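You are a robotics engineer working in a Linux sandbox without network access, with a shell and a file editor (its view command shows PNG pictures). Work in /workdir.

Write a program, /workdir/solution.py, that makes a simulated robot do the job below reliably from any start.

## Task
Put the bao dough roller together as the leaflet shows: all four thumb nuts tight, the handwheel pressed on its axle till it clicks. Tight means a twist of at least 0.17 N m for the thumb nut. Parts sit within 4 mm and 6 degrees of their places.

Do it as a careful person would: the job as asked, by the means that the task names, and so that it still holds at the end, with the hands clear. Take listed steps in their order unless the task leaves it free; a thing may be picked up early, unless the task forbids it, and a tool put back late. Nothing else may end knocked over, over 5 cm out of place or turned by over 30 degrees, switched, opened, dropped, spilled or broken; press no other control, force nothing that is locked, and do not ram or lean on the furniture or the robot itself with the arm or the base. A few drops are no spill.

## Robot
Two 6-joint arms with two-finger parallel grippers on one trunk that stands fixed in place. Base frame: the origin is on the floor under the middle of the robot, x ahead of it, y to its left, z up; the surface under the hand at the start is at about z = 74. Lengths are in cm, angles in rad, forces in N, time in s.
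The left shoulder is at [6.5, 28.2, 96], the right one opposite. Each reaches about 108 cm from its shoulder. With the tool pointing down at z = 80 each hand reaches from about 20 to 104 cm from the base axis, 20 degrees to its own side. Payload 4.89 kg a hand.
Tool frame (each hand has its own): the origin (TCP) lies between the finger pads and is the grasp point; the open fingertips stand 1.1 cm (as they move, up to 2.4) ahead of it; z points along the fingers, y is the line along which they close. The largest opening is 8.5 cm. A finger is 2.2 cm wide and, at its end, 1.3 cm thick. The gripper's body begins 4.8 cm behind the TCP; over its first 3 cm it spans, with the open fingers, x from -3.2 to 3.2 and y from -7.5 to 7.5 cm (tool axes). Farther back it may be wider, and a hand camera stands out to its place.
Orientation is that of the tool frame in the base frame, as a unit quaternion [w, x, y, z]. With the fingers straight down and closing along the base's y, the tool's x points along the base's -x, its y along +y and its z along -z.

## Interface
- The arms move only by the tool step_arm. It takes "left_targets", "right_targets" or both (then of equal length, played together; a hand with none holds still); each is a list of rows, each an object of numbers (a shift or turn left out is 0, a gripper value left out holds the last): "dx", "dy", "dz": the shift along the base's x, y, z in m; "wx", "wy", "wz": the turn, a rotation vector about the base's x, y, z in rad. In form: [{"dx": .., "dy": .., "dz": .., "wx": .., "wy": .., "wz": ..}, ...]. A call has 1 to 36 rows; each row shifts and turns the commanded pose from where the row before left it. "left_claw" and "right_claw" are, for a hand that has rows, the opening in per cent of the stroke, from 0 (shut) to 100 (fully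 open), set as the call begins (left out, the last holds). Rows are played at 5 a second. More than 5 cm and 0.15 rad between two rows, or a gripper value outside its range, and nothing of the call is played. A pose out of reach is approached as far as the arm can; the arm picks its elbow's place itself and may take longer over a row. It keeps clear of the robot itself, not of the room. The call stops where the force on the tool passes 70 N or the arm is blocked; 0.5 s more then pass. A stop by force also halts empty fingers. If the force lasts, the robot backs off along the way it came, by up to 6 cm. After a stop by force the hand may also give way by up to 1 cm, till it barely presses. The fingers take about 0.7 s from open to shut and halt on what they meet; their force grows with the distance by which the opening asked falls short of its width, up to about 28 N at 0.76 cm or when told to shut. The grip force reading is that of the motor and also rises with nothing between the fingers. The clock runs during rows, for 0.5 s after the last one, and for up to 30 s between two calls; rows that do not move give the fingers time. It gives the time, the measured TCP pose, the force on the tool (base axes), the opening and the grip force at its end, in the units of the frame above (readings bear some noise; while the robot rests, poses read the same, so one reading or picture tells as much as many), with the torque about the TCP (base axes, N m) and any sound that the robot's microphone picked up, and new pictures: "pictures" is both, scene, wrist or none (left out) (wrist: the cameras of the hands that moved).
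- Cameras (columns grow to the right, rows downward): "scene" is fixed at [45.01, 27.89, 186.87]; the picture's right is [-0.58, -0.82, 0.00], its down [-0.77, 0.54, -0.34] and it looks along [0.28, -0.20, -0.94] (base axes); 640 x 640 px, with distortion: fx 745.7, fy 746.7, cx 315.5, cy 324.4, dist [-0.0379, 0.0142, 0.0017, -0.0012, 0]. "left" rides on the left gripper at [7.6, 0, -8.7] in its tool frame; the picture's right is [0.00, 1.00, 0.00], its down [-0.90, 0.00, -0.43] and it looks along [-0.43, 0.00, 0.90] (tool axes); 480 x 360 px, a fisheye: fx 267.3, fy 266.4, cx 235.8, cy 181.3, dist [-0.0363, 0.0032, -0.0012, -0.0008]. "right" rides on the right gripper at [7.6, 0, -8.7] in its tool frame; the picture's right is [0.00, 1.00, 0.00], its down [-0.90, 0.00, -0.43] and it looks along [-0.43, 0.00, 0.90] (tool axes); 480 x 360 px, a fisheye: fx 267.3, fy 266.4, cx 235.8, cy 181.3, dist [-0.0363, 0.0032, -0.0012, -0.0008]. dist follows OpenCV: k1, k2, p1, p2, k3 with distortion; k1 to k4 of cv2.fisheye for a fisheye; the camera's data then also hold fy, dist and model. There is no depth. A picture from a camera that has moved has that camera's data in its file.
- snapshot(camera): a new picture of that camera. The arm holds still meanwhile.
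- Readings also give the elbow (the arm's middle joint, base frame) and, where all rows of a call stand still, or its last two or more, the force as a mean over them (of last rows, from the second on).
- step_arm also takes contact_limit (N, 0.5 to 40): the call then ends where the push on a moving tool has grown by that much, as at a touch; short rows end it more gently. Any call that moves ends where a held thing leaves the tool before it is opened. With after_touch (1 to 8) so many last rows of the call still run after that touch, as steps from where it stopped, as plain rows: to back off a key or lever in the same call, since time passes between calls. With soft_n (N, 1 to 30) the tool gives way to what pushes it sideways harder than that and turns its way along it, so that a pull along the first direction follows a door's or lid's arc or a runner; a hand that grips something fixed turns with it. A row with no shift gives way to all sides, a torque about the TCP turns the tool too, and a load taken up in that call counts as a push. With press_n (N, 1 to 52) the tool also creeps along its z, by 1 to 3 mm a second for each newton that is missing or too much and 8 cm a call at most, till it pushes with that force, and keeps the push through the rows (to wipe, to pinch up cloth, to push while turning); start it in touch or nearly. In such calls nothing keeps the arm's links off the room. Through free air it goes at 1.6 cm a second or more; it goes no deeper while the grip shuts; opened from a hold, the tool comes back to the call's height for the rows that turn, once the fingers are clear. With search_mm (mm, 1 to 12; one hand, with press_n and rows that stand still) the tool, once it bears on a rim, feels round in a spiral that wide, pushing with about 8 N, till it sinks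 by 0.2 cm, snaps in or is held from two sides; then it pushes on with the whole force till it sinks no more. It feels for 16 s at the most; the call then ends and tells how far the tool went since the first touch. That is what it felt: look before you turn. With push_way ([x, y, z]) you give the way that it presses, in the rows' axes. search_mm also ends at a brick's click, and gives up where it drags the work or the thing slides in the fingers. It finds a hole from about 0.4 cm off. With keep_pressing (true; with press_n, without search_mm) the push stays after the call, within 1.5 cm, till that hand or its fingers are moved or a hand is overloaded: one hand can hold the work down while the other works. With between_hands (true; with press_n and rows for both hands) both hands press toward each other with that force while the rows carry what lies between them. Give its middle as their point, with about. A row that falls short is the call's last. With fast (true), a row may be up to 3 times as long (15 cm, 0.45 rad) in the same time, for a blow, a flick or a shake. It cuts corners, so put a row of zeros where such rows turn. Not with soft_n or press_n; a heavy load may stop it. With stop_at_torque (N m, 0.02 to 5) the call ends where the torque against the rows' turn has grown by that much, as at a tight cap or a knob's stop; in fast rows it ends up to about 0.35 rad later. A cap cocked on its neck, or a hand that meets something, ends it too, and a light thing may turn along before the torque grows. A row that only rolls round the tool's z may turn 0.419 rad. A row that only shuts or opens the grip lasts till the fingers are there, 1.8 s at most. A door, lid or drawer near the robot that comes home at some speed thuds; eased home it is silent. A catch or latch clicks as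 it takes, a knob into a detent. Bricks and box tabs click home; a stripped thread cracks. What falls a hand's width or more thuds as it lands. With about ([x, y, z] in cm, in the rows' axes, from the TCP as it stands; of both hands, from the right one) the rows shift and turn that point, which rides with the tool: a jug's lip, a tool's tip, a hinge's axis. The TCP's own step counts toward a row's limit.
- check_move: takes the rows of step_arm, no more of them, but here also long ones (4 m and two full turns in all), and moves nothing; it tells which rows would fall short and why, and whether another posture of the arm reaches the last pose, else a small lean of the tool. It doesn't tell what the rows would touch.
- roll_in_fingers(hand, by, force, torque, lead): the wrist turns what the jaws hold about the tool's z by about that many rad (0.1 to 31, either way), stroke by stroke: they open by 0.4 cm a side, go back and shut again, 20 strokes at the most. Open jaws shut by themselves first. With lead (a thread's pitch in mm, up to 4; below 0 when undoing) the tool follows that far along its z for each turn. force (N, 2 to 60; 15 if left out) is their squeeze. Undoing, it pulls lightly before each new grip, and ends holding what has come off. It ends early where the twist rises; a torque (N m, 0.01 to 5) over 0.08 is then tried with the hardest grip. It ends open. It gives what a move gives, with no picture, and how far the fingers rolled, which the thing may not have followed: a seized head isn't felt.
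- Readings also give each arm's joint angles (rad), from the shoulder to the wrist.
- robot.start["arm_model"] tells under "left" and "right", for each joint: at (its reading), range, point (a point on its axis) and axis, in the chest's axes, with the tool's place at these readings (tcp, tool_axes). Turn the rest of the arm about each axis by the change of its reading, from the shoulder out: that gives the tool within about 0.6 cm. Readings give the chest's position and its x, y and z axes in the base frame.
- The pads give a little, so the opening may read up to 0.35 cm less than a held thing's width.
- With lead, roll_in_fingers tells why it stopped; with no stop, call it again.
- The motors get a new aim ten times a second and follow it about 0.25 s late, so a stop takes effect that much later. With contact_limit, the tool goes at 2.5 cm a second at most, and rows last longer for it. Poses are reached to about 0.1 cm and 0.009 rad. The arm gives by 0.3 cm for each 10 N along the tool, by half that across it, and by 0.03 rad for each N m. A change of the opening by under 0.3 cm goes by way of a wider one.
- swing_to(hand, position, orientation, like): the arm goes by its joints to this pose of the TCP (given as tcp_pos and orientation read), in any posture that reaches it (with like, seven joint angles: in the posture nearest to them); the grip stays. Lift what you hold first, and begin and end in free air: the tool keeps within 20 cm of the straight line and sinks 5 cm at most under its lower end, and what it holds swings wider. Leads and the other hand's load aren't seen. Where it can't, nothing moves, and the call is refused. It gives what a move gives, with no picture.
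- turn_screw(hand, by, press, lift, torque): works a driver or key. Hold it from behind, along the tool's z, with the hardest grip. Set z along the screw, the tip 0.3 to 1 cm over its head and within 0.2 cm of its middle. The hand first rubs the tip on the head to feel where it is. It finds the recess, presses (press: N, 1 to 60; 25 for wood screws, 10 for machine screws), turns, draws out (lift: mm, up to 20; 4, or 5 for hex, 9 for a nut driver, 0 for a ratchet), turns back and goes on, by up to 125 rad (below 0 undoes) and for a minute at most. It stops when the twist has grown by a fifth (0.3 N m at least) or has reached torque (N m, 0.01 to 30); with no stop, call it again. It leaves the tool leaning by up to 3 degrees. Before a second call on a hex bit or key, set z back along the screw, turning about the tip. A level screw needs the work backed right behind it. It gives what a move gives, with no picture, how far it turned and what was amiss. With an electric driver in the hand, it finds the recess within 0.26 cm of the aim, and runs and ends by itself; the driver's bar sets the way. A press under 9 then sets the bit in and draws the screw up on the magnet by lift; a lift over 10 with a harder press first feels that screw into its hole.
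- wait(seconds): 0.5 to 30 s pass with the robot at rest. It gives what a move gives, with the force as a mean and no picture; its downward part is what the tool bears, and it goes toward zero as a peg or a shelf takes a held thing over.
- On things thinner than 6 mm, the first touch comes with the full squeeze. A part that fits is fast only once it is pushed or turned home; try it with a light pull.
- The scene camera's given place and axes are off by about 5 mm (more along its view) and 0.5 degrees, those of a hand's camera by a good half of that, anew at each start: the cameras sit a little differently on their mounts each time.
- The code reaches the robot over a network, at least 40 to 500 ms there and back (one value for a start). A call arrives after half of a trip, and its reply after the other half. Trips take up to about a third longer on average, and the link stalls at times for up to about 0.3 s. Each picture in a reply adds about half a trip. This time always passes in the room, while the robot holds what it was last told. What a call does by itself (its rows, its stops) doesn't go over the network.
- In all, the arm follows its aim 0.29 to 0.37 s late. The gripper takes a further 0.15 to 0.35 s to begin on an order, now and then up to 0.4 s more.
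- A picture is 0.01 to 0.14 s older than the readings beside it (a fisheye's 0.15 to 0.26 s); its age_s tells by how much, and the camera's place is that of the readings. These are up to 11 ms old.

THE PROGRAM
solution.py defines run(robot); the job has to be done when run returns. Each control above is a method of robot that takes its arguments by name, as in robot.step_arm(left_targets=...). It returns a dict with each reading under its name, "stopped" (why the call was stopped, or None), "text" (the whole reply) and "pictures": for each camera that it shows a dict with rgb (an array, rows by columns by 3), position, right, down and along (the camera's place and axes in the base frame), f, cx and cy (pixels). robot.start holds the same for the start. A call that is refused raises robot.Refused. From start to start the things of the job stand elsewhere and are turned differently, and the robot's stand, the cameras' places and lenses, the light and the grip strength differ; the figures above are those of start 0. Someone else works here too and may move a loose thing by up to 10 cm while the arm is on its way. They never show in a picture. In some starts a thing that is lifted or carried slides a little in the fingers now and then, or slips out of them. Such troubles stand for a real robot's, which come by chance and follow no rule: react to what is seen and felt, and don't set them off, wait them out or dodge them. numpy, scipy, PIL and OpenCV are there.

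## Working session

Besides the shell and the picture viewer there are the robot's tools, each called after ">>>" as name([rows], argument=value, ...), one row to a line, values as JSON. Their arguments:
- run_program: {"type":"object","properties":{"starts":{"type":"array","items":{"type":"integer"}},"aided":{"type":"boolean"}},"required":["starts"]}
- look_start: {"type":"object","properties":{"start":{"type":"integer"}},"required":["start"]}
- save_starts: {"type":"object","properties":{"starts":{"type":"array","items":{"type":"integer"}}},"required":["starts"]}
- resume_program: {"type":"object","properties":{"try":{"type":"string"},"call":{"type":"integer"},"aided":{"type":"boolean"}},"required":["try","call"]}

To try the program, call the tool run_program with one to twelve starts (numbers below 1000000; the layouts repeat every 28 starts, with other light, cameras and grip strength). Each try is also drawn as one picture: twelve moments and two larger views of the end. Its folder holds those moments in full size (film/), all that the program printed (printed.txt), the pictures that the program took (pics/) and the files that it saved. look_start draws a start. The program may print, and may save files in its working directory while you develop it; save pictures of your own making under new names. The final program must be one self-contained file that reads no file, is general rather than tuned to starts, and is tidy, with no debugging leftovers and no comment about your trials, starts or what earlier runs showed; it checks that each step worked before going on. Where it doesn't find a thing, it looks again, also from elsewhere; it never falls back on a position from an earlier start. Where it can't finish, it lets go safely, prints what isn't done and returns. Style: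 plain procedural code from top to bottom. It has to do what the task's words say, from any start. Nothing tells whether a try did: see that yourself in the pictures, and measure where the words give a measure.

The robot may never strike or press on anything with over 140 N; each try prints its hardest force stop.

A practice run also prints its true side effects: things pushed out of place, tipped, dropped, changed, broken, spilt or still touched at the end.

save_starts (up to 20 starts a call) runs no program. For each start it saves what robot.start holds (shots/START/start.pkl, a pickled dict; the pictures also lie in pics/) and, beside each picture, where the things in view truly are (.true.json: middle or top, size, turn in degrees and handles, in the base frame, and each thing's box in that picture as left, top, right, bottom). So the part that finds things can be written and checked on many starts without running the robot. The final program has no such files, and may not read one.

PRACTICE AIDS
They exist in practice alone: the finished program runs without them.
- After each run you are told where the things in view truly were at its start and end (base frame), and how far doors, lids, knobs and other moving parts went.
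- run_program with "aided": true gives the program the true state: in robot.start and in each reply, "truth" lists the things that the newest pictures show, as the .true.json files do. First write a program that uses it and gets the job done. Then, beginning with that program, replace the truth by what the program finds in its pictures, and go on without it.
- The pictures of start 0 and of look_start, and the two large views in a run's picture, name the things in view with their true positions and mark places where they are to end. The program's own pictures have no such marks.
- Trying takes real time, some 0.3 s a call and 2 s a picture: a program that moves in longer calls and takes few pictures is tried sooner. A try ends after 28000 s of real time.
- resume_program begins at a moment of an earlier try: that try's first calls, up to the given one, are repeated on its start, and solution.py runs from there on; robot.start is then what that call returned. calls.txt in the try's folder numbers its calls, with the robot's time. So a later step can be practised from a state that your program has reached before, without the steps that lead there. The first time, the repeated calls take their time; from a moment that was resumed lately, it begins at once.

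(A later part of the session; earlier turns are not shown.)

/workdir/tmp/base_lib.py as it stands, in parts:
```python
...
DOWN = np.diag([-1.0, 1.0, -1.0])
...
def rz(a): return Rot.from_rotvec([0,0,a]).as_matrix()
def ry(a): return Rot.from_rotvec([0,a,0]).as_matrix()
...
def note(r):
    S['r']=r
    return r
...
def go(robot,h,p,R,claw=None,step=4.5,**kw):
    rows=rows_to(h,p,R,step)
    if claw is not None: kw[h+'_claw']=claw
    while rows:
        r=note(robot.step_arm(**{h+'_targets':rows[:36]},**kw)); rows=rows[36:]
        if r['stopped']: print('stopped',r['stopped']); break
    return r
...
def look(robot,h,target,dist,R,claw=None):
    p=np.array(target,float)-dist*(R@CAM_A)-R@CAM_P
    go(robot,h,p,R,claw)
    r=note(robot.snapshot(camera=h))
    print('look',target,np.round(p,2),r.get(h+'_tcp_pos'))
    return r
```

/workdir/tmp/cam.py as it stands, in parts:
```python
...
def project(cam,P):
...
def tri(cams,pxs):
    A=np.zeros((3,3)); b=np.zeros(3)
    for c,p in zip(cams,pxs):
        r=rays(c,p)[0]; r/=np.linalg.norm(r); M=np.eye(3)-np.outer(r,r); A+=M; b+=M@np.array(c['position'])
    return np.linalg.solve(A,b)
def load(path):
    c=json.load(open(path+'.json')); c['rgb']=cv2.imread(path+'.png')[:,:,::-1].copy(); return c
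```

>>> run_program(starts=[0], aided=true)

```text
start 0: the program crashed; ended at 7 s after 5 calls; force stops 0; side effects: none; picture: runs/004_start0/film.png
truly, at the start (base frame, cm): brass block middle [65.8, 44.2, 75.3], turned 128.0 degrees; brass block middle [77.6, 19.2, 75.3], turned -84.0 degrees; white block middle [65.4, 20.6, 76.0], turned 90.0 degrees; white block middle [82.6, 29.7, 76.0], turned -131.0 degrees; black block middle [66.9, 27.2, 75.2], turned -143.0 degrees; black block middle [70.0, 35.2, 75.2], turned -110.0 degrees; wooden roller middle [67.2, -30.1, 76.3], turned 19.0 degrees; steel roller middle [73.8, -29.0, 76.3], turned 19.0 degrees; finger guard middle [84.4, -25.5, 75.0], turned 88.0 degrees; feed shelf middle [94.3, 27.4, 75.0], turned 116.0 degrees; dough tray middle [93.7, 5.2, 75.1], turned -82.0 degrees; thumb nut middle [73.9, 13.9, 74.7], turned -1.0 degrees; thumb nut middle [89.5, -8.2, 74.7], turned -56.0 degrees; thumb nut middle [64.4, -12.3, 74.7], turned 0.0 degrees; thumb nut middle [94.3, -9.8, 74.7], turned 175.0 degrees; handwheel middle [96.3, -36.5, 76.1], turned 164.0 degrees
truly, at the end (base frame, cm): brass block middle [65.8, 44.2, 75.3], turned 128.0 degrees; brass block middle [77.6, 19.2, 75.3], turned -84.0 degrees; white block middle [65.4, 20.6, 76.0], turned 90.0 degrees; white block middle [82.6, 29.7, 76.0], turned -131.0 degrees; black block middle [66.9, 27.2, 75.2], turned -143.0 degrees; black block middle [70.0, 35.2, 75.2], turned -110.0 degrees; wooden roller middle [67.2, -30.1, 76.3], turned 19.0 degrees; steel roller middle [73.8, -29.0, 76.3], turned 19.0 degrees; finger guard middle [84.4, -25.5, 75.0], turned 88.0 degrees; feed shelf middle [94.3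, 27.4, 75.0], turned 116.0 degrees; dough tray middle [93.7, 5.2, 75.1], turned -82.0 degrees; thumb nut middle [73.9, 13.9, 74.7], turned -1.0 degrees; thumb nut middle [89.5, -8.2, 74.7], turned -56.0 degrees; thumb nut middle [64.4, -12.3, 74.7], turned 0.0 degrees; thumb nut middle [94.3, -9.8, 74.7], turned 175.0 degrees; handwheel middle [96.3, -36.5, 76.1], turned 164.0 degrees
ft_moment', 'left_finger_gap', 'left_gripper_force', 'left_joint angles', 'left_elbow', 'right_tcp_pos', 'right_orientation', 'right_force', 'right_moment', 'right_finger_gap', 'right_gripper_force', 'right_joint angles', 'right_elbow', 'chest position', 'chest axes', 'truth', 'pictures', 'arm_model'])
[{'name': 'brass block', 'centre': [65.8, 44.2, 75.3], 'size': [1.6, 6.6, 2.6], 'yaw': 128.0, 'tilt': 0, 'foot_top_z': [74.0, 76.6]}, {'name': 'brass block', 'centre': [77.6, 19.2, 75.3], 'size': [1.6, 6.6, 2.6], 'yaw': -84.0, 'tilt': 0, 'foot_top_z': [74.0, 76.6]}, {'name': 'white block', 'centre': [65.4, 20.6, 76.0], 'size': [1.6, 6.6, 4.0], 'yaw': 90.0, 'tilt': 0, 'foot_top_z': [74.0, 78.0]}, {'name': 'white block', 'centre': [82.6, 29.7, 76.0], 'size': [1.6, 6.6, 4.0], 'yaw': -131.0, 'tilt': 0, 'foot_top_z': [74.0, 78.0]}, {'name': 'black block', 'centre': [66.9, 27.2, 75.2], 'size': [1.6,
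t: 2.4
left_tcp_pos: [53.75, 30.46, 109.36]
left_orientation: [0.0, 0.0, 1.0, 0.0]
left_force: [-0.8, 0.1, -1.0]
left_moment: [0.0, -0.01, 0.0]
left_finger_gap: 8.5
left_gripper_force: 0.1
left_joint angles: [-0.04, -0.038, 0.0, 1.735, 1.696, 1.571, -0.038]
left_elbow: [4.6, 41.14, 138.52]
right_tcp_pos: [59.9, -45.07, 109.95]
right_orientation: [0.0, 0.0, 1.0, 0.0]
right_force: [-0.5, -0.5, 0.4]
right_moment: [0.0, 0.01, -0.01]
right_finger_gap: 8.52
right_gripper_force: 0.1
right_joint angles: [-0.307, 0.079, 0.0, 1.599, 1.679, 1.571, -0.309]
right_elbow: [9.35, -42.29, 138.36]
right joints allow a turn about the tool's z of: [3.316, -2.618]
chest position: [0.01, -0.0, 95.99]
chest axes: [[1.0, 0.0, 0.0], [0.0, 1.0, 0.0], [0.0, 0.0, 1.0]]
dict_keys(['stopped', 'text', 'taken', 'truth', 'pictures']) taken
look [115.3, 17, 93.0] [112.06  17.    98.8 ] None
Traceback (most recent call last):
  File "solution.py", line 45, in run
    look(robot,h,[x,y,z],17,R)
    ~~~~^^^^^^^^^^^^^^^^^^^^^^
  File "solution.py", line 30, in look
    go(robot,h,p,R,claw)
    ~~^^^^^^^^^^^^^^^^^^
  File "solution.py", line 21, in go
    rows=rows_to(h,p,R,step)
  File "solution.py", line 16, in rows_to
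    p0,R0=pose(h)
          ~~~~^^^
  File "solution.py", line 13, in pose
    r=S['r']; q=r[h+'_orientation']
                ~^^^^^^^^^^^^^^^^^^
KeyError: 'left_orientation'
```

```bash
cd /workdir; for f in solution.py tmp/base_lib.py; do python3 - "$f" <<'EOF'
import sys
s=open(sys.argv[1]).read()
s=s.replace("r=note(robot.snapshot(camera=h))","r=robot.snapshot(camera=h)").replace("r.get(h+'_tcp_pos')","S['r'][h+'_tcp_pos']")
s=s.replace("print(robot.start.keys()); print(str(robot.start.get('truth'))[:600])","").replace("    print(r['text'])\n","").replace("r=robot.snapshot(camera='left'); print(r.keys(), r['text'])","")
open(sys.argv[1],'w').write(s)
EOF
done
```

```text
(no output)
```

>>> run_program(starts=[0], aided=true)

```text
start 0: the program ran to its end; ended at 57 s after 46 calls; force stops 0; side effects: none; picture: runs/005_start0/film.png
truly, at the start (base frame, cm): brass block middle [65.8, 44.2, 75.3], turned 128.0 degrees; brass block middle [77.6, 19.2, 75.3], turned -84.0 degrees; white block middle [65.4, 20.6, 76.0], turned 90.0 degrees; white block middle [82.6, 29.7, 76.0], turned -131.0 degrees; black block middle [66.9, 27.2, 75.2], turned -143.0 degrees; black block middle [70.0, 35.2, 75.2], turned -110.0 degrees; wooden roller middle [67.2, -30.1, 76.3], turned 19.0 degrees; steel roller middle [73.8, -29.0, 76.3], turned 19.0 degrees; finger guard middle [84.4, -25.5, 75.0], turned 88.0 degrees; feed shelf middle [94.3, 27.4, 75.0], turned 116.0 degrees; dough tray middle [93.7, 5.2, 75.1], turned -82.0 degrees; thumb nut middle [73.9, 13.9, 74.7], turned -1.0 degrees; thumb nut middle [89.5, -8.2, 74.7], turned -56.0 degrees; thumb nut middle [64.4, -12.3, 74.7], turned 0.0 degrees; thumb nut middle [94.3, -9.8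, 74.7], turned 175.0 degrees; handwheel middle [96.3, -36.5, 76.1], turned 164.0 degrees
truly, at the end (base frame, cm): brass block middle [65.8, 44.2, 75.3], turned 128.0 degrees; brass block middle [77.6, 19.2, 75.3], turned -84.0 degrees; white block middle [65.4, 20.6, 76.0], turned 90.0 degrees; white block middle [82.6, 29.7, 76.0], turned -131.0 degrees; black block middle [66.9, 27.2, 75.2], turned -143.0 degrees; black block middle [70.0, 35.2, 75.2], turned -110.0 degrees; wooden roller middle [67.2, -30.1, 76.3], turned 19.0 degrees; steel roller middle [73.8, -29.0, 76.3], turned 19.0 degrees; finger guard middle [84.4, -25.5, 75.0], turned 88.0 degrees; feed shelf middle [94.3, 27.4, 75.0], turned 116.0 degrees; dough tray middle [93.7, 5.2, 75.1], turned -82.0 degrees; thumb nut middle [73.9, 13.9, 74.7], turned -1.0 degrees; thumb nut middle [89.5, -8.2, 74.7], turned -56.0 degrees; thumb nut middle [64.4, -12.3, 74.7], turned 0.0 degrees; thumb nut middle [94.3, -9.8, 74.7], turned 175.0 degrees; handwheel middle [96.3, -36.5, 76.1], turned 164.0 degrees
look [115.3, 17, 93.0] [112.06  17.    98.8 ] [103.92, 17.91, 101.5]
look [115.3, 6.5, 93.0] [112.06   6.5   98.8 ] [103.93, 17.75, 101.47]
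look [111, 6.5, 85.4] [107.76   6.5   91.2 ] [104.03, 17.05, 100.74]
look [111, 17, 85.4] [107.76  17.    91.2 ] [104.63, 17.16, 98.61]
look [106.8, 17, 78.0] [103.56  17.    83.8 ] [103.45, 16.92, 83.85]
look [106.8, 6.5, 78.0] [103.56   6.5   83.8 ] [103.51, 8.58, 83.69]
look [115.3, -14.5, 93.0] [112.06 -14.5   98.8 ] [103.21, -16.03, 101.82]
look [115.3, -4, 93.0] [112.06  -4.    98.8 ] [103.38, -15.97, 101.7]
look [111, -4, 85.4] [107.76  -4.    91.2 ] [103.46, -15.24, 101.02]
look [111, -14.5, 85.4] [107.76 -14.5   91.2 ] [103.72, -15.31, 100.0]
look [106.8, -14.5, 78.0] [103.56 -14.5   83.8 ] [103.54, -14.4, 83.74]
look [106.8, -4, 78.0] [103.56  -4.    83.8 ] [103.43, -8.2, 83.79]
look [68, 1.7, 76] [71.04  1.7  86.89] [70.93, 1.72, 86.94]
look [76, 1.7, 76] [79.04  1.7  86.89] [76.3, 1.73, 86.87]
look [84, 1.7, 76] [87.04  1.7  86.89] [76.43, 1.79, 86.88]
look [76, 1.7, 78] [73.25  1.7  90.95] [73.34, 1.73, 90.91]
look [73, 1.7, 78] [72.99  9.28 88.86] [72.95, 9.32, 88.92]
look [73, 1.7, 78] [72.99 -5.88 88.86] [73.15, -5.9, 88.8]
```

```bash
cd /workdir; ls runs/005_start0 runs/005_start0/pics; cat runs/005_start0/calls.txt | cut -c1-220 | head -50; python3 -c "
from PIL import Image
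import glob
fs=sorted(glob.glob('runs/005_start0/pics/*.png'))[3:]
print(fs)
M=Image.new('RGB',(1920,1080))
for i,f in enumerate(fs[:12]): M.paste(Image.open(f).rotate(180),((i%4)*480,(i//4)*360))
M.save('tmp/a.png')
"
```

```text
runs/005_start0:
calls.txt
film
film.png
pics
printed.txt
solution.py

runs/005_start0/pics:
000_left.json
000_left.png
000_right.json
000_right.png
000_scene.json
000_scene.png
005_left.json
005_left.png
007_left.json
007_left.png
009_left.json
009_left.png
011_left.json
011_left.png
013_left.json
013_left.png
016_left.json
016_left.png
022_right.json
022_right.png
025_right.json
025_right.png
027_right.json
027_right.png
029_right.json
029_right.png
032_right.json
032_right.png
034_right.json
034_right.png
039_left.json
039_left.png
041_left.json
041_left.png
044_left.json
044_left.png
046_left.json
046_left.png
048_left.json
048_left.png
053_right.json
053_right.png
1 2.4 s step_arm
2 4.5 s step_arm
3 6.7 s step_arm
4 6.8 s snapshot
5 7.8 s step_arm
6 7.9 s snapshot
7 8.8 s step_arm
8 8.9 s snapshot
9 9.8 s step_arm
10 9.9 s snapshot
11 11.4 s step_arm
12 11.5 s snapshot
13 12.9 s step_arm
14 12.9 s snapshot
15 15.6 s step_arm
16 18.1 s step_arm
17 20.4 s step_arm
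18 22.4 s step_arm
19 22.4 s snapshot
20 23.4 s step_arm
21 23.5 s snapshot
22 24.6 s step_arm
23 24.7 s snapshot
24 26.5 s step_arm
25 26.6 s snapshot
26 28.4 s step_arm
27 28.5 s snapshot
28 29.8 s step_arm
29 29.9 s snapshot
30 32.6 s step_arm
31 35.0 s step_arm
32 38.0 s step_arm
33 38.1 s snapshot
34 39.3 s step_arm
35 39.4 s snapshot
36 40.3 s step_arm
37 40.4 s snapshot
38 42.0 s step_arm
39 42.1 s snapshot
40 45.3 s step_arm
41 45.4 s snapshot
42 48.5 s step_arm
43 50.2 s step_arm
44 53.4 s step_arm
45 53.5 s snapshot
46 56.6 s step_arm
['runs/005_start0/pics/005_left.png', 'runs/005_start0/pics/007_left.png', 'runs/005_start0/pics/009_left.png', 'runs/005_start0/pics/011_left.png', 'runs/005_start0/pics/013_left.png', 'runs/005_start0/pics/016_left.png', 'runs/005_start0/pics/022_right.png', 'runs/005_start0/pics/025_right.png', 'runs/005_start0/pics/027_right.png', 'runs/005_start0/pics/029_right.png', 'runs/005_start0/pics/032_right.png', 'runs/005_start0/pics/034_right.png', 'runs/005_start0/pics/039_left.png', 'runs/005_start0/pics/041_left.png', 'runs/005_start0/pics/044_left.png', 'runs/005_start0/pics/046_left.png', 'runs/005_start0/pics/048_left.png', 'runs/005_start0/pics/053_right.png']
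```

View /workdir/tmp/a.png

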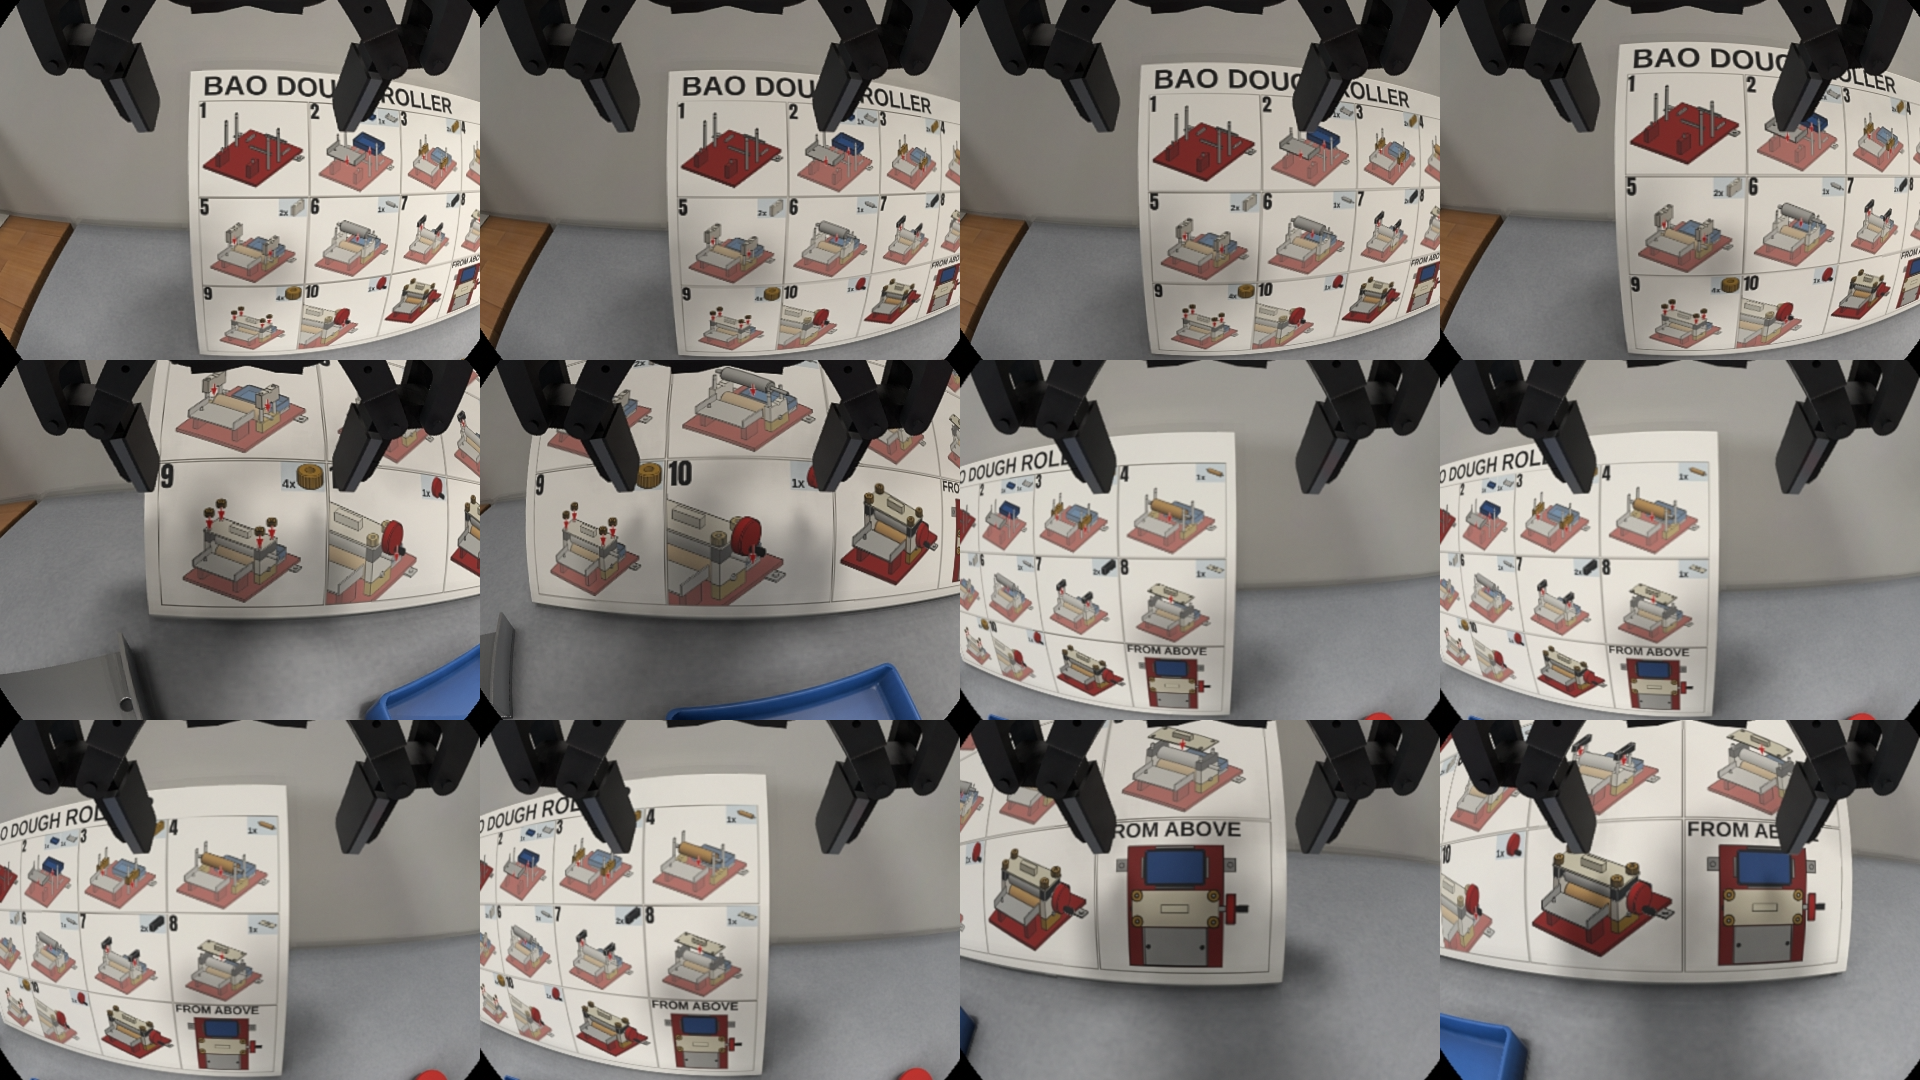

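```bash
cd /workdir; python3 -c "
from PIL import Image
P='runs/005_start0/pics/'
def c(f,box,s): 
    im=Image.open(P+f).rotate(180).crop(box); return im.resize((im.width*s,im.height*s),Image.LANCZOS)
M=Image.new('RGB',(1800,1200))
M.paste(c('032_right.png',(20,110,320,260),4),(0,0))
M.paste(c('016_left.png',(180,100,330,250),4),(1200,0))
M.paste(c('011_left.png',(300,85,420,185),5),(0,600))
M.paste(c('016_left.png',(200,0,350,100),4),(600,600))
M.paste(c('013_left.png',(170,0,320,100),4),(1200,600))
M.save('tmp/a.png')
M=Image.new('RGB',(1920,1440))
for i,f in enumerate(['039_left','041_left','048_left','053_right']): M.paste(Image.open(P+f+'.png').resize((960,720),Image.LANCZOS),((i%2)*960,(i//2)*720))
M.save('tmp/b.png')
"
```

```text
(no output)
```

View /workdir/tmp/a.png

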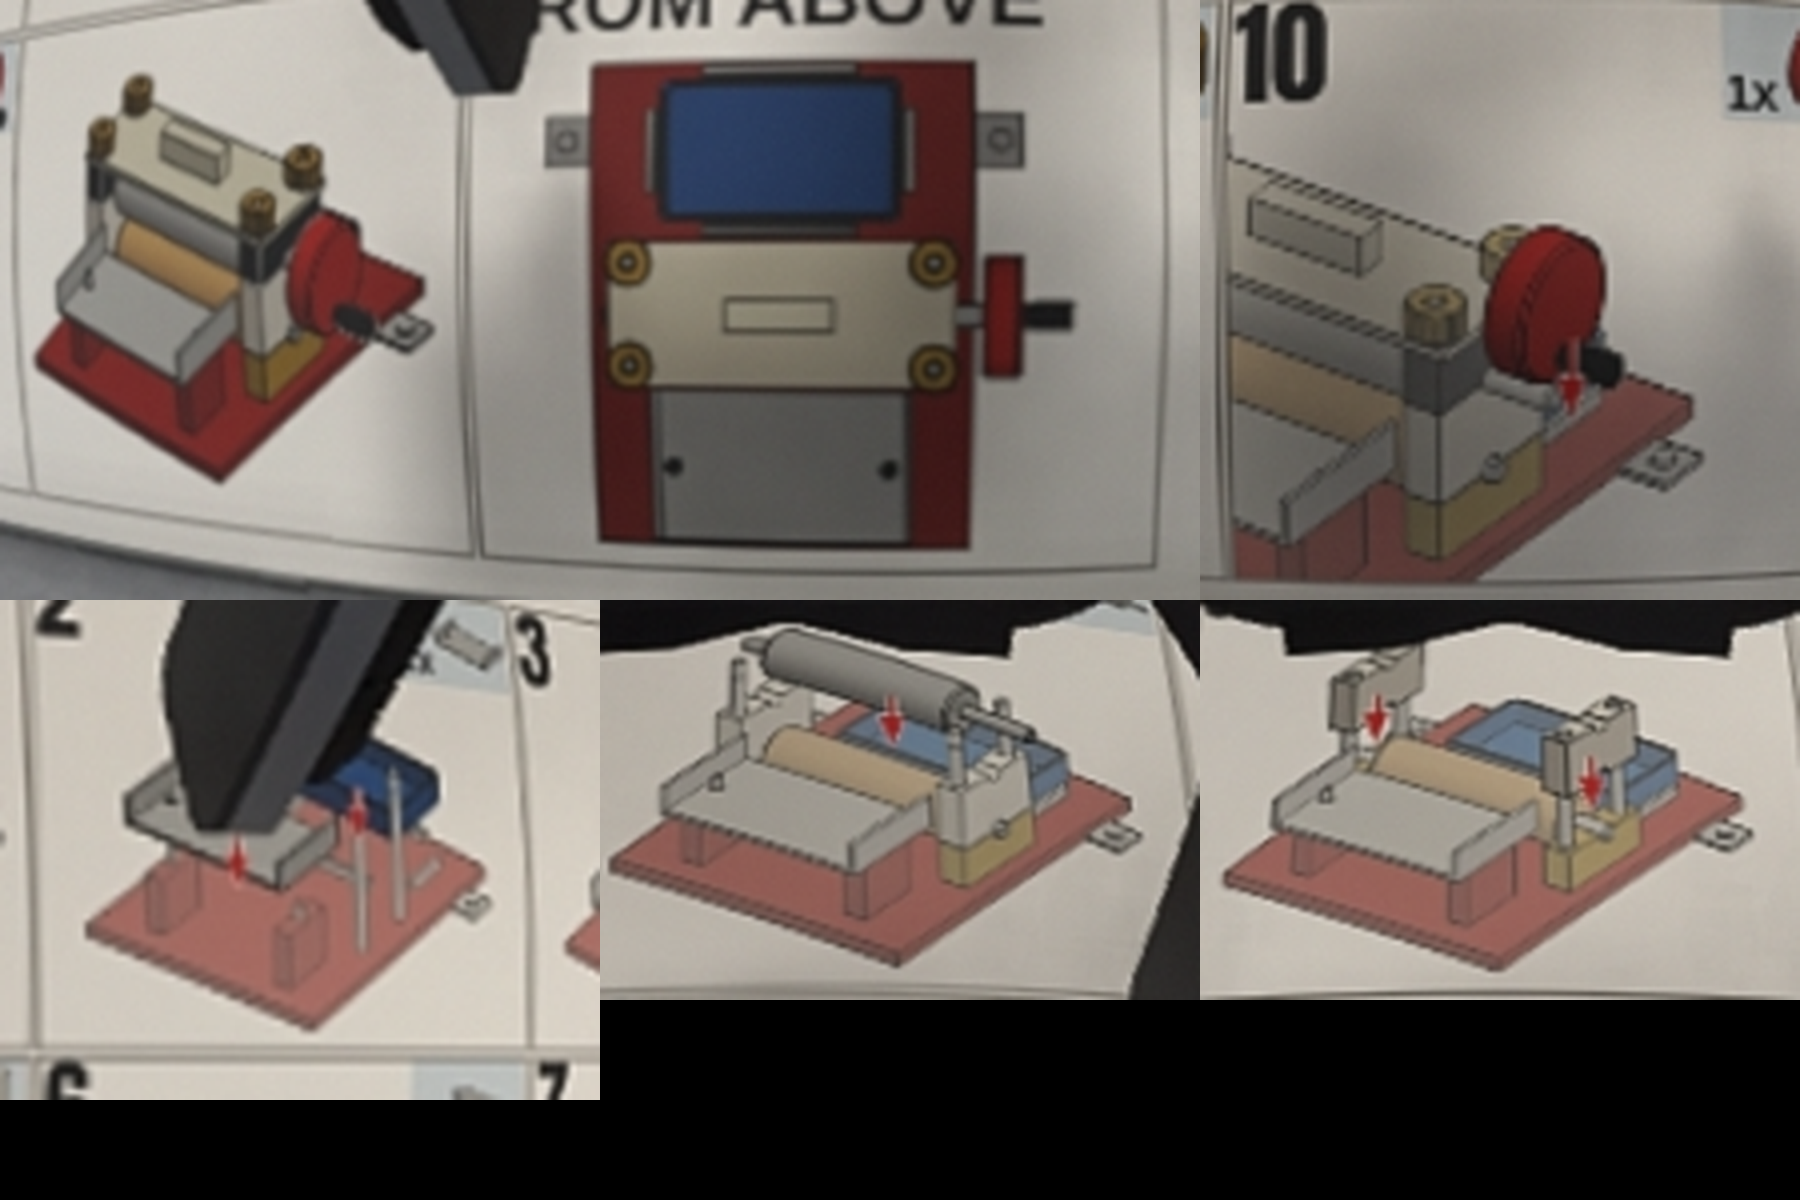

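View /workdir/tmp/b.png

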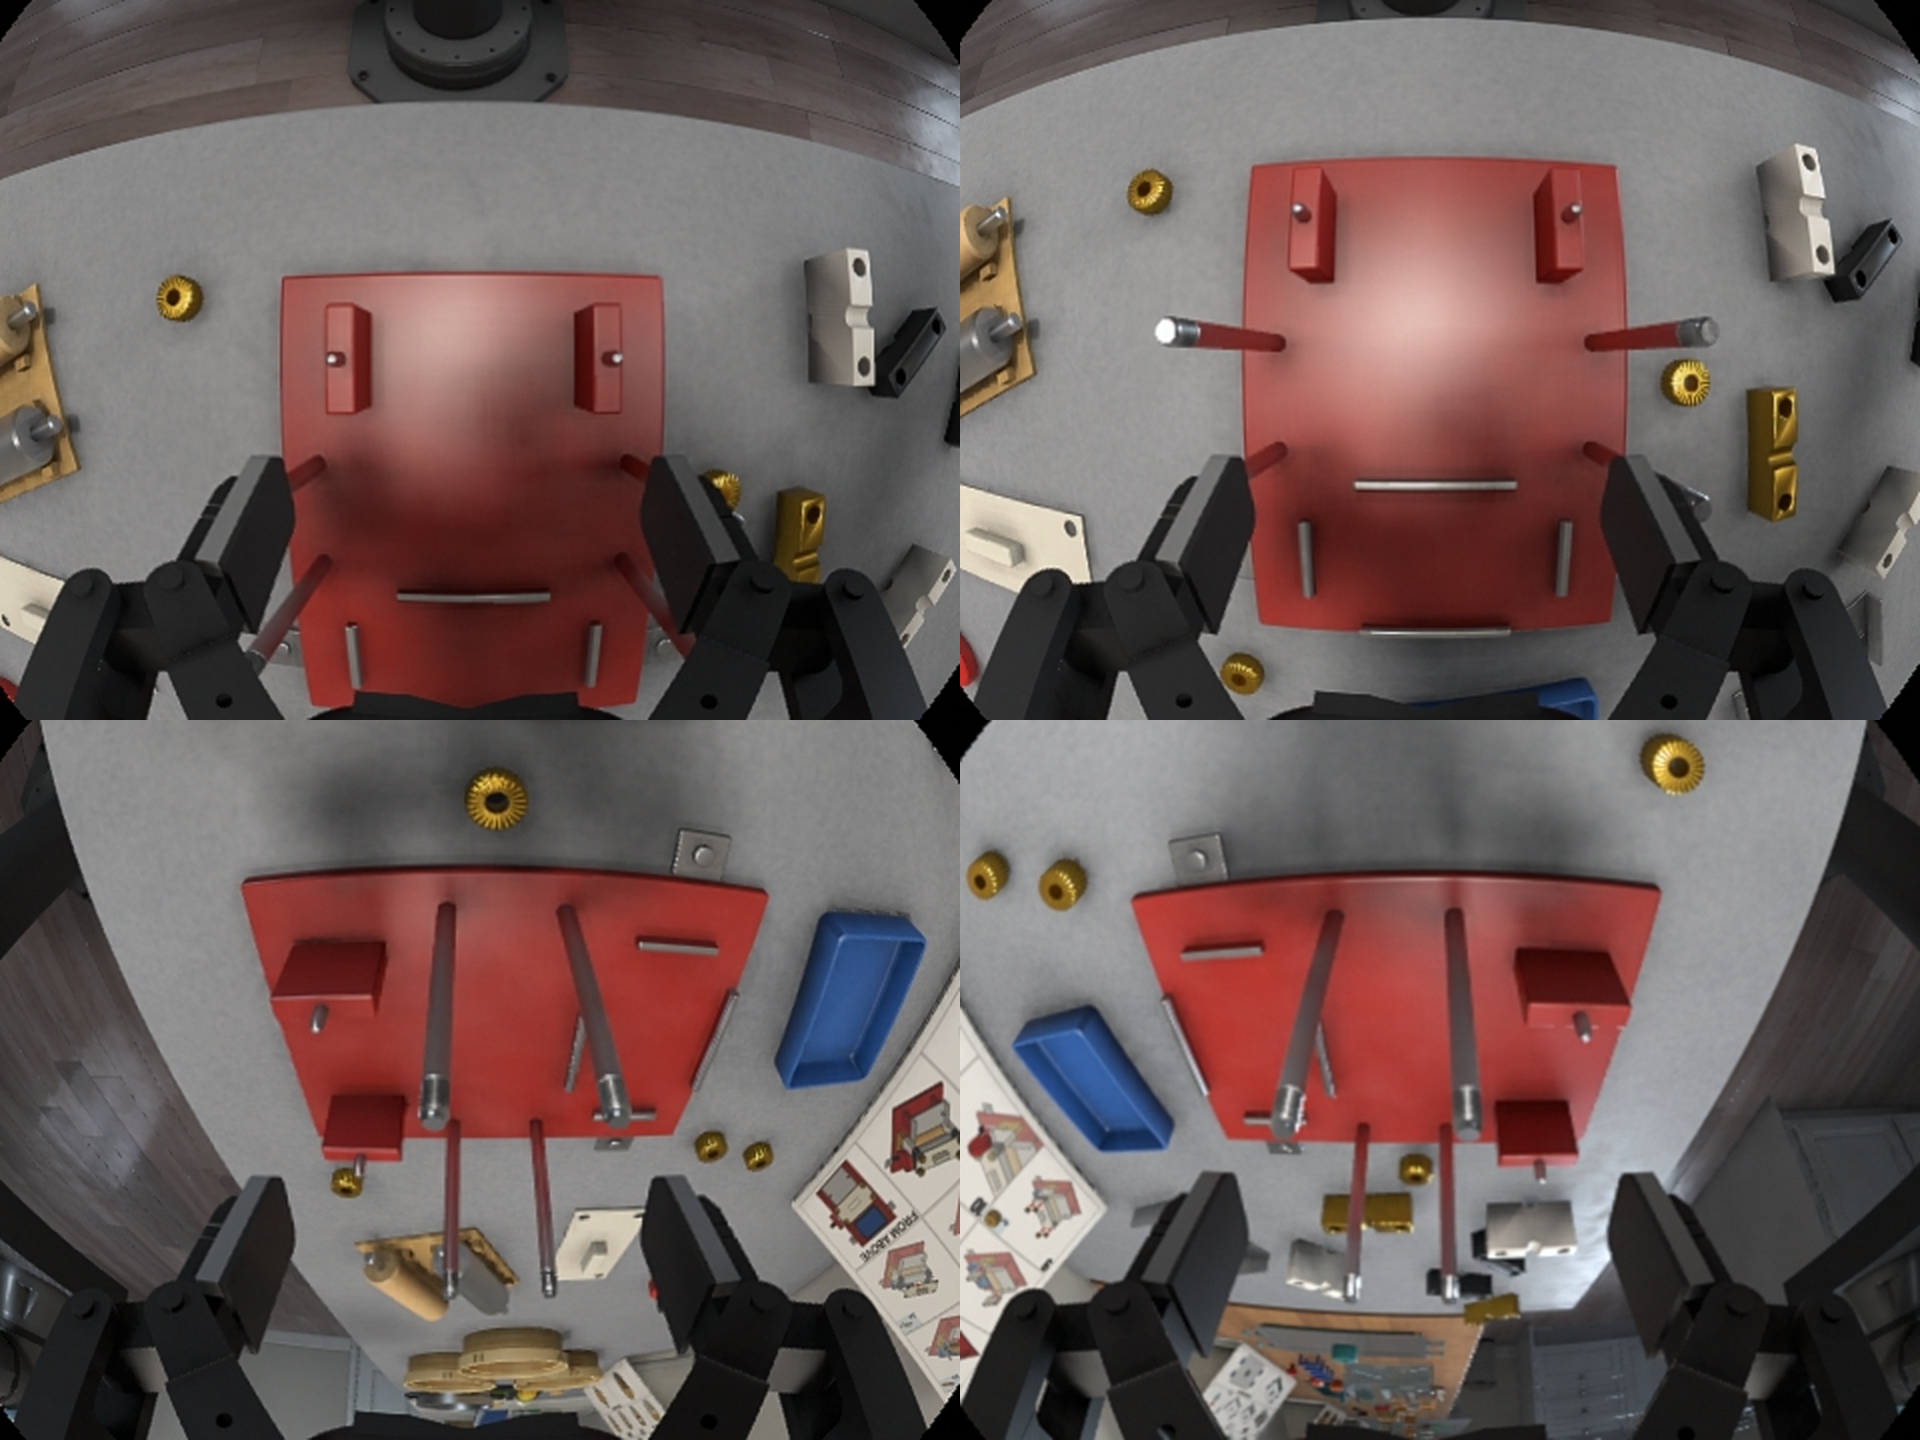

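```bash
cd /workdir/tmp; python3 -c "
from cam import *
np.set_printoptions(precision=2,suppress=True)
P='../runs/005_start0/pics/'
A,B,C,D=[load(P+f) for f in ['039_left','041_left','048_left','053_right']]
off={id(A):(0,0),id(B):(960,0),id(C):(0,720),id(D):(960,720)}
def T(name,*l):
    cs=l[::2]; px=[((np.array(p)-off[id(c)])+.5)/2-.5 for c,p in zip(cs,l[1::2])]
    X=tri(cs,px); print(name,X,[np.round(project(c,X)-p,1) for c,p in zip(cs,px)])
T('corner nl',A,(661,276),B,(1616,166),C,(244,884),D,(1545,1142))
T('corner nr',A,(282,276),B,(1253,166),D,(1660,890))
T('corner fl',A,(638,705),B,(1612,622),C,(767,893),D,(1228,1140))
T('corner fr',A,(310,706),B,(1259,622),C,(673,1134),D,(1133,900))
T('stud nl top',B,(1706,330),C,(432,1118),D,(1451,1296))
T('stud nr top',B,(1165,330),C,(450,1293),D,(1467,1128))
T('stud fl top',C,(616,1116),D,(1351,1294))
T('stud fr top',C,(548,1292),D,(1285,1124))
T('stud nl foot',A,(628,463),B,(1592,343),C,(447,912),D,(1445,1129))
T('stud nr foot',A,(318,463),B,(1278,343),C,(455,1124),D,(1453,917))
T('stud fl foot',A,(622,561),B,(1590,449),C,(566,914),D,(1364,1129))
T('stud fr foot',A,(325,561),B,(1279,449),C,(536,1124),D,(1335,918))
T('pin l',A,(617,358),B,(1576,208),C,(316,1028),D,(1542,1181))
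T('pin r',A,(331,358),B,(1297,208),C,(358,1174),D,(1585,1037))
T('post l top nl',A,(620,304),B,(1579,169),C,(272,997))
T('post l top fl',A,(621,412),B,(1584,266),C,(373,1000))
T('rail near l',A,(549,597),B,(1516,486),C,(580,1017))
T('rail near r',A,(398,597),B,(1355,486),C,(569,1090))
T('rail far l',B,(1510,631),C,(735,992))
T('rail far r',B,(1362,631),C,(697,1089))
T('rail l n',A,(596,624),B,(1566,521),C,(640,946))
T('rail l f',A,(592,685),B,(1562,596),C,(717,951))
"
cd /workdir; cat /workdir/tmp/base_lib.py > /workdir/solution.py; cat >> /workdir/solution.py <<'EOF'
def run(robot):
    note(robot.start)
    T=robot.start['truth']
    def at(n,i=0): return np.array([t for t in T if t['name']==n][i]['centre'])
    go(robot,'right',[60,-45,110],DOWN)
    for h,l in (('left',[('brass block',1),('white block',0),('black block',0),('feed shelf',0),('dough tray',0),('thumb nut',0)]),('right',[('steel roller',0),('finger guard',0),('handwheel',0)])):
        for n,i in l:
            c=at(n,i)
            go(robot,h,c+[0,0,18],DOWN)
            print(n)
            go(robot,h,c+[4,0,13 if n=='thumb nut' else 7],DOWN,pictures='wrist')
            go(robot,h,c+[-2,0,13 if n=='thumb nut' else 7],DOWN,pictures='wrist')
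            go(robot,h,c+[0,0,18],DOWN)
        go(robot,h,[60,45 if h=='left' else -30,100],DOWN)
    h='right'
    c=at('steel roller')
    R=rz(np.radians(19+90))@ry(-0.7)@DOWN
    go(robot,h,[70,-42,100],rz(np.radians(19+90))@DOWN)
    look(robot,h,c+[2.5,-8,0],17,R)
    go(robot,h,[70,-42,100],rz(np.radians(19+90))@DOWN)
    go(robot,h,[70,-42,100],DOWN)
    go(robot,h,c+[1,-6,7],DOWN,pictures='wrist')
    go(robot,h,c+[-3,0,10],DOWN,pictures='wrist')
    go(robot,h,[70,-42,100],DOWN)
    for yaw in (0,0.8,1.57,2.3,-0.8,-1.57):
        for tilt in (0,):
            r=robot.check_move(right_targets=[dict(dx=0.2,dy=0,dz=-0.22,wz=yaw)])
            print(yaw,r['text'])
EOF
```

```text
corner nl [64.31 10.56 75.12] [array([2.6, 6. ]), array([2.1, 4.8]), array([8.7, 0.4]), array([13.3,  0.8])]
corner nr [63.7  -6.97 74.72] [array([ 0.7, -0.5]), array([-0.9, -0.5]), array([-1.2, -0.1])]
corner fl [86.15 10.71 74.9 ] [array([-0.3, -1.2]), array([-0.8, -0.4]), array([4.1, 1.2]), array([ 1.5, -0.1])]
corner fr [86.2  -6.96 74.85] [array([ 0. , -1.3]), array([-0.6, -0.4]), array([1.4, 0.4]), array([0.2, 0.4])]
stud nl top [72.06  8.83 85.48] [array([-0.4, -2.6]), array([ 4.2, -0.7]), array([0.8, 0.4])]
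stud nr top [72.11 -5.19 85.51] [array([ 0. , -2.7]), array([ 2.2, -0.1]), array([1.4, 0.2])]
stud fl top [76.89  8.69 85.41] [array([2.5, 0.9]), array([ 1.3, -0.5])]
stud fr top [76.82 -5.42 85.53] [array([1.4, 0.5]), array([ 2.7, -0.9])]
stud nl foot [72.18  8.8  75.18] [array([ 0.6, -0.7]), array([ 0. , -1.2]), array([3.8, 0.4]), array([ 1.2, -0.2])]
stud nr foot [72.2  -5.18 75.1 ] [array([-0.2, -0.8]), array([-1. , -1.4]), array([ 2.1, -0.7]), array([0.7, 1. ])]
stud fl foot [76.95  8.79 75.18] [array([ 0.4, -0.7]), array([ 0. , -0.8]), array([3.2, 0.8]), array([ 1.1, -0.3])]
stud fr foot [76.97 -5.19 75.09] [array([-0.9, -0.8]), array([-0.9, -1.1]), array([ 2.2, -0.6]), array([1. , 1.2])]
pin l [67.43  6.86 79.96] [array([ 1.3, -1.6]), array([ 0. , -1.6]), array([3.3, 0.3]), array([ 0.1, -0.3])]
pin r [67.44 -3.16 79.92] [array([ 0.3, -1.8]), array([-0.4, -2.1]), array([ 2.8, -0.4]), array([0.1, 0.6])]
post l top nl [65.4   7.39 78.65] [array([ 1.5, -1.3]), array([-0.8, -1.4]), array([ 2.7, -0.2])]
post l top fl [69.44  7.32 78.95] [array([ 1.1, -1.4]), array([-0.6, -1.1]), array([2.5, 0.2])]
rail near l [77.74  5.04 77.28] [array([0.3, 0.6]), array([-0.6, -4.3]), array([3.4, 0.4])]
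rail near r [78.33 -1.58 75.72] [array([ 0.3, -0.9]), array([-0.1, -1.9]), array([2.2, 0.6])]
rail far l [85.7   5.42 75.47] [array([-0.2, -1.8]), array([1.7, 0.6])]
rail far r [85.7  -1.53 75.63] [array([-0.1, -0.9]), array([0.8, 0.2])]
rail l n [80.13  7.68 75.56] [array([ 0.4, -0.4]), array([-0.4, -1.2]), array([1.7, 0.4])]
rail l f [83.87  7.78 75.62] [array([-0. , -0.4]), array([-0.1, -1.5]), array([2.1, 0.7])]
```

>>> run_program(starts=[0], aided=true)

```text
start 0: the program ran to its end; ended at 79 s after 53 calls; force stops 0; side effects: none; picture: runs/006_start0/film.png
truly, at the start (base frame, cm): brass block middle [65.8, 44.2, 75.3], turned 128.0 degrees; brass block middle [77.6, 19.2, 75.3], turned -84.0 degrees; white block middle [65.4, 20.6, 76.0], turned 90.0 degrees; white block middle [82.6, 29.7, 76.0], turned -131.0 degrees; black block middle [66.9, 27.2, 75.2], turned -143.0 degrees; black block middle [70.0, 35.2, 75.2], turned -110.0 degrees; wooden roller middle [67.2, -30.1, 76.3], turned 19.0 degrees; steel roller middle [73.8, -29.0, 76.3], turned 19.0 degrees; finger guard middle [84.4, -25.5, 75.0], turned 88.0 degrees; feed shelf middle [94.3, 27.4, 75.0], turned 116.0 degrees; dough tray middle [93.7, 5.2, 75.1], turned -82.0 degrees; thumb nut middle [73.9, 13.9, 74.7], turned -1.0 degrees; thumb nut middle [89.5, -8.2, 74.7], turned -56.0 degrees; thumb nut middle [64.4, -12.3, 74.7], turned 0.0 degrees; thumb nut middle [94.3, -9.8, 74.7], turned 175.0 degrees; handwheel middle [96.3, -36.5, 76.1], turned 164.0 degrees
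truly, at the end (base frame, cm): brass block middle [65.8, 44.2, 75.3], turned 128.0 degrees; brass block middle [77.6, 19.2, 75.3], turned -84.0 degrees; white block middle [65.4, 20.6, 76.0], turned 90.0 degrees; white block middle [82.6, 29.7, 76.0], turned -131.0 degrees; black block middle [66.9, 27.2, 75.2], turned -143.0 degrees; black block middle [70.0, 35.2, 75.2], turned -110.0 degrees; wooden roller middle [67.2, -30.1, 76.3], turned 19.0 degrees; steel roller middle [73.8, -29.0, 76.3], turned 19.0 degrees; finger guard middle [84.4, -25.5, 75.0], turned 88.0 degrees; feed shelf middle [94.3, 27.4, 75.0], turned 116.0 degrees; dough tray middle [93.7, 5.2, 75.1], turned -82.0 degrees; thumb nut middle [73.9, 13.9, 74.7], turned -1.0 degrees; thumb nut middle [89.5, -8.2, 74.7], turned -56.0 degrees; thumb nut middle [64.4, -12.3, 74.7], turned 0.0 degrees; thumb nut middle [94.3, -9.8, 74.7], turned 175.0 degrees; handwheel middle [96.3, -36.5, 76.1], turned 164.0 degrees
brass block
white block
black block
feed shelf
dough tray
thumb nut
steel roller
finger guard
handwheel
look [ 76.3 -37.   76.3] [ 77.63 -40.85  81.55] [77.75, -40.94, 81.44]
0 every row is in reach
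0.8 every row is in reach
1.57 every row is in reach
2.3 every row is in reach
-0.8 every row is in reach
-1.57 every row is in reach
```

```bash
cd /workdir; python3 -c "
from PIL import Image, ImageDraw
import glob
fs=sorted(glob.glob('runs/006_start0/pics/*.png'))[3:]
print([f.split('/')[-1] for f in fs])
for k,sub in enumerate((fs[:12],fs[12:])):
    M=Image.new('RGB',(1920,1440))
    for i,f in enumerate(sub):
        im=Image.open(f)
        if k==0:
            M.paste(im.crop((140,70,380,310)).resize((480,480),Image.LANCZOS),((i%4)*480,(i//4)*480))
        else:
            M.paste(im.crop((80,40,400,280)).resize((640,480),Image.LANCZOS),((i%3)*640,(i//3)*480))
    M.save(f'tmp/{\"ab\"[k]}.png')
"
```

```text
['003_left.png', '005_left.png', '008_left.png', '010_left.png', '013_left.png', '014_left.png', '018_left.png', '019_left.png', '023_left.png', '024_left.png', '028_left.png', '030_left.png', '035_right.png', '036_right.png', '040_right.png', '041_right.png', '045_right.png', '046_right.png', '053_right.png', '057_right.png', '058_right.png']
```

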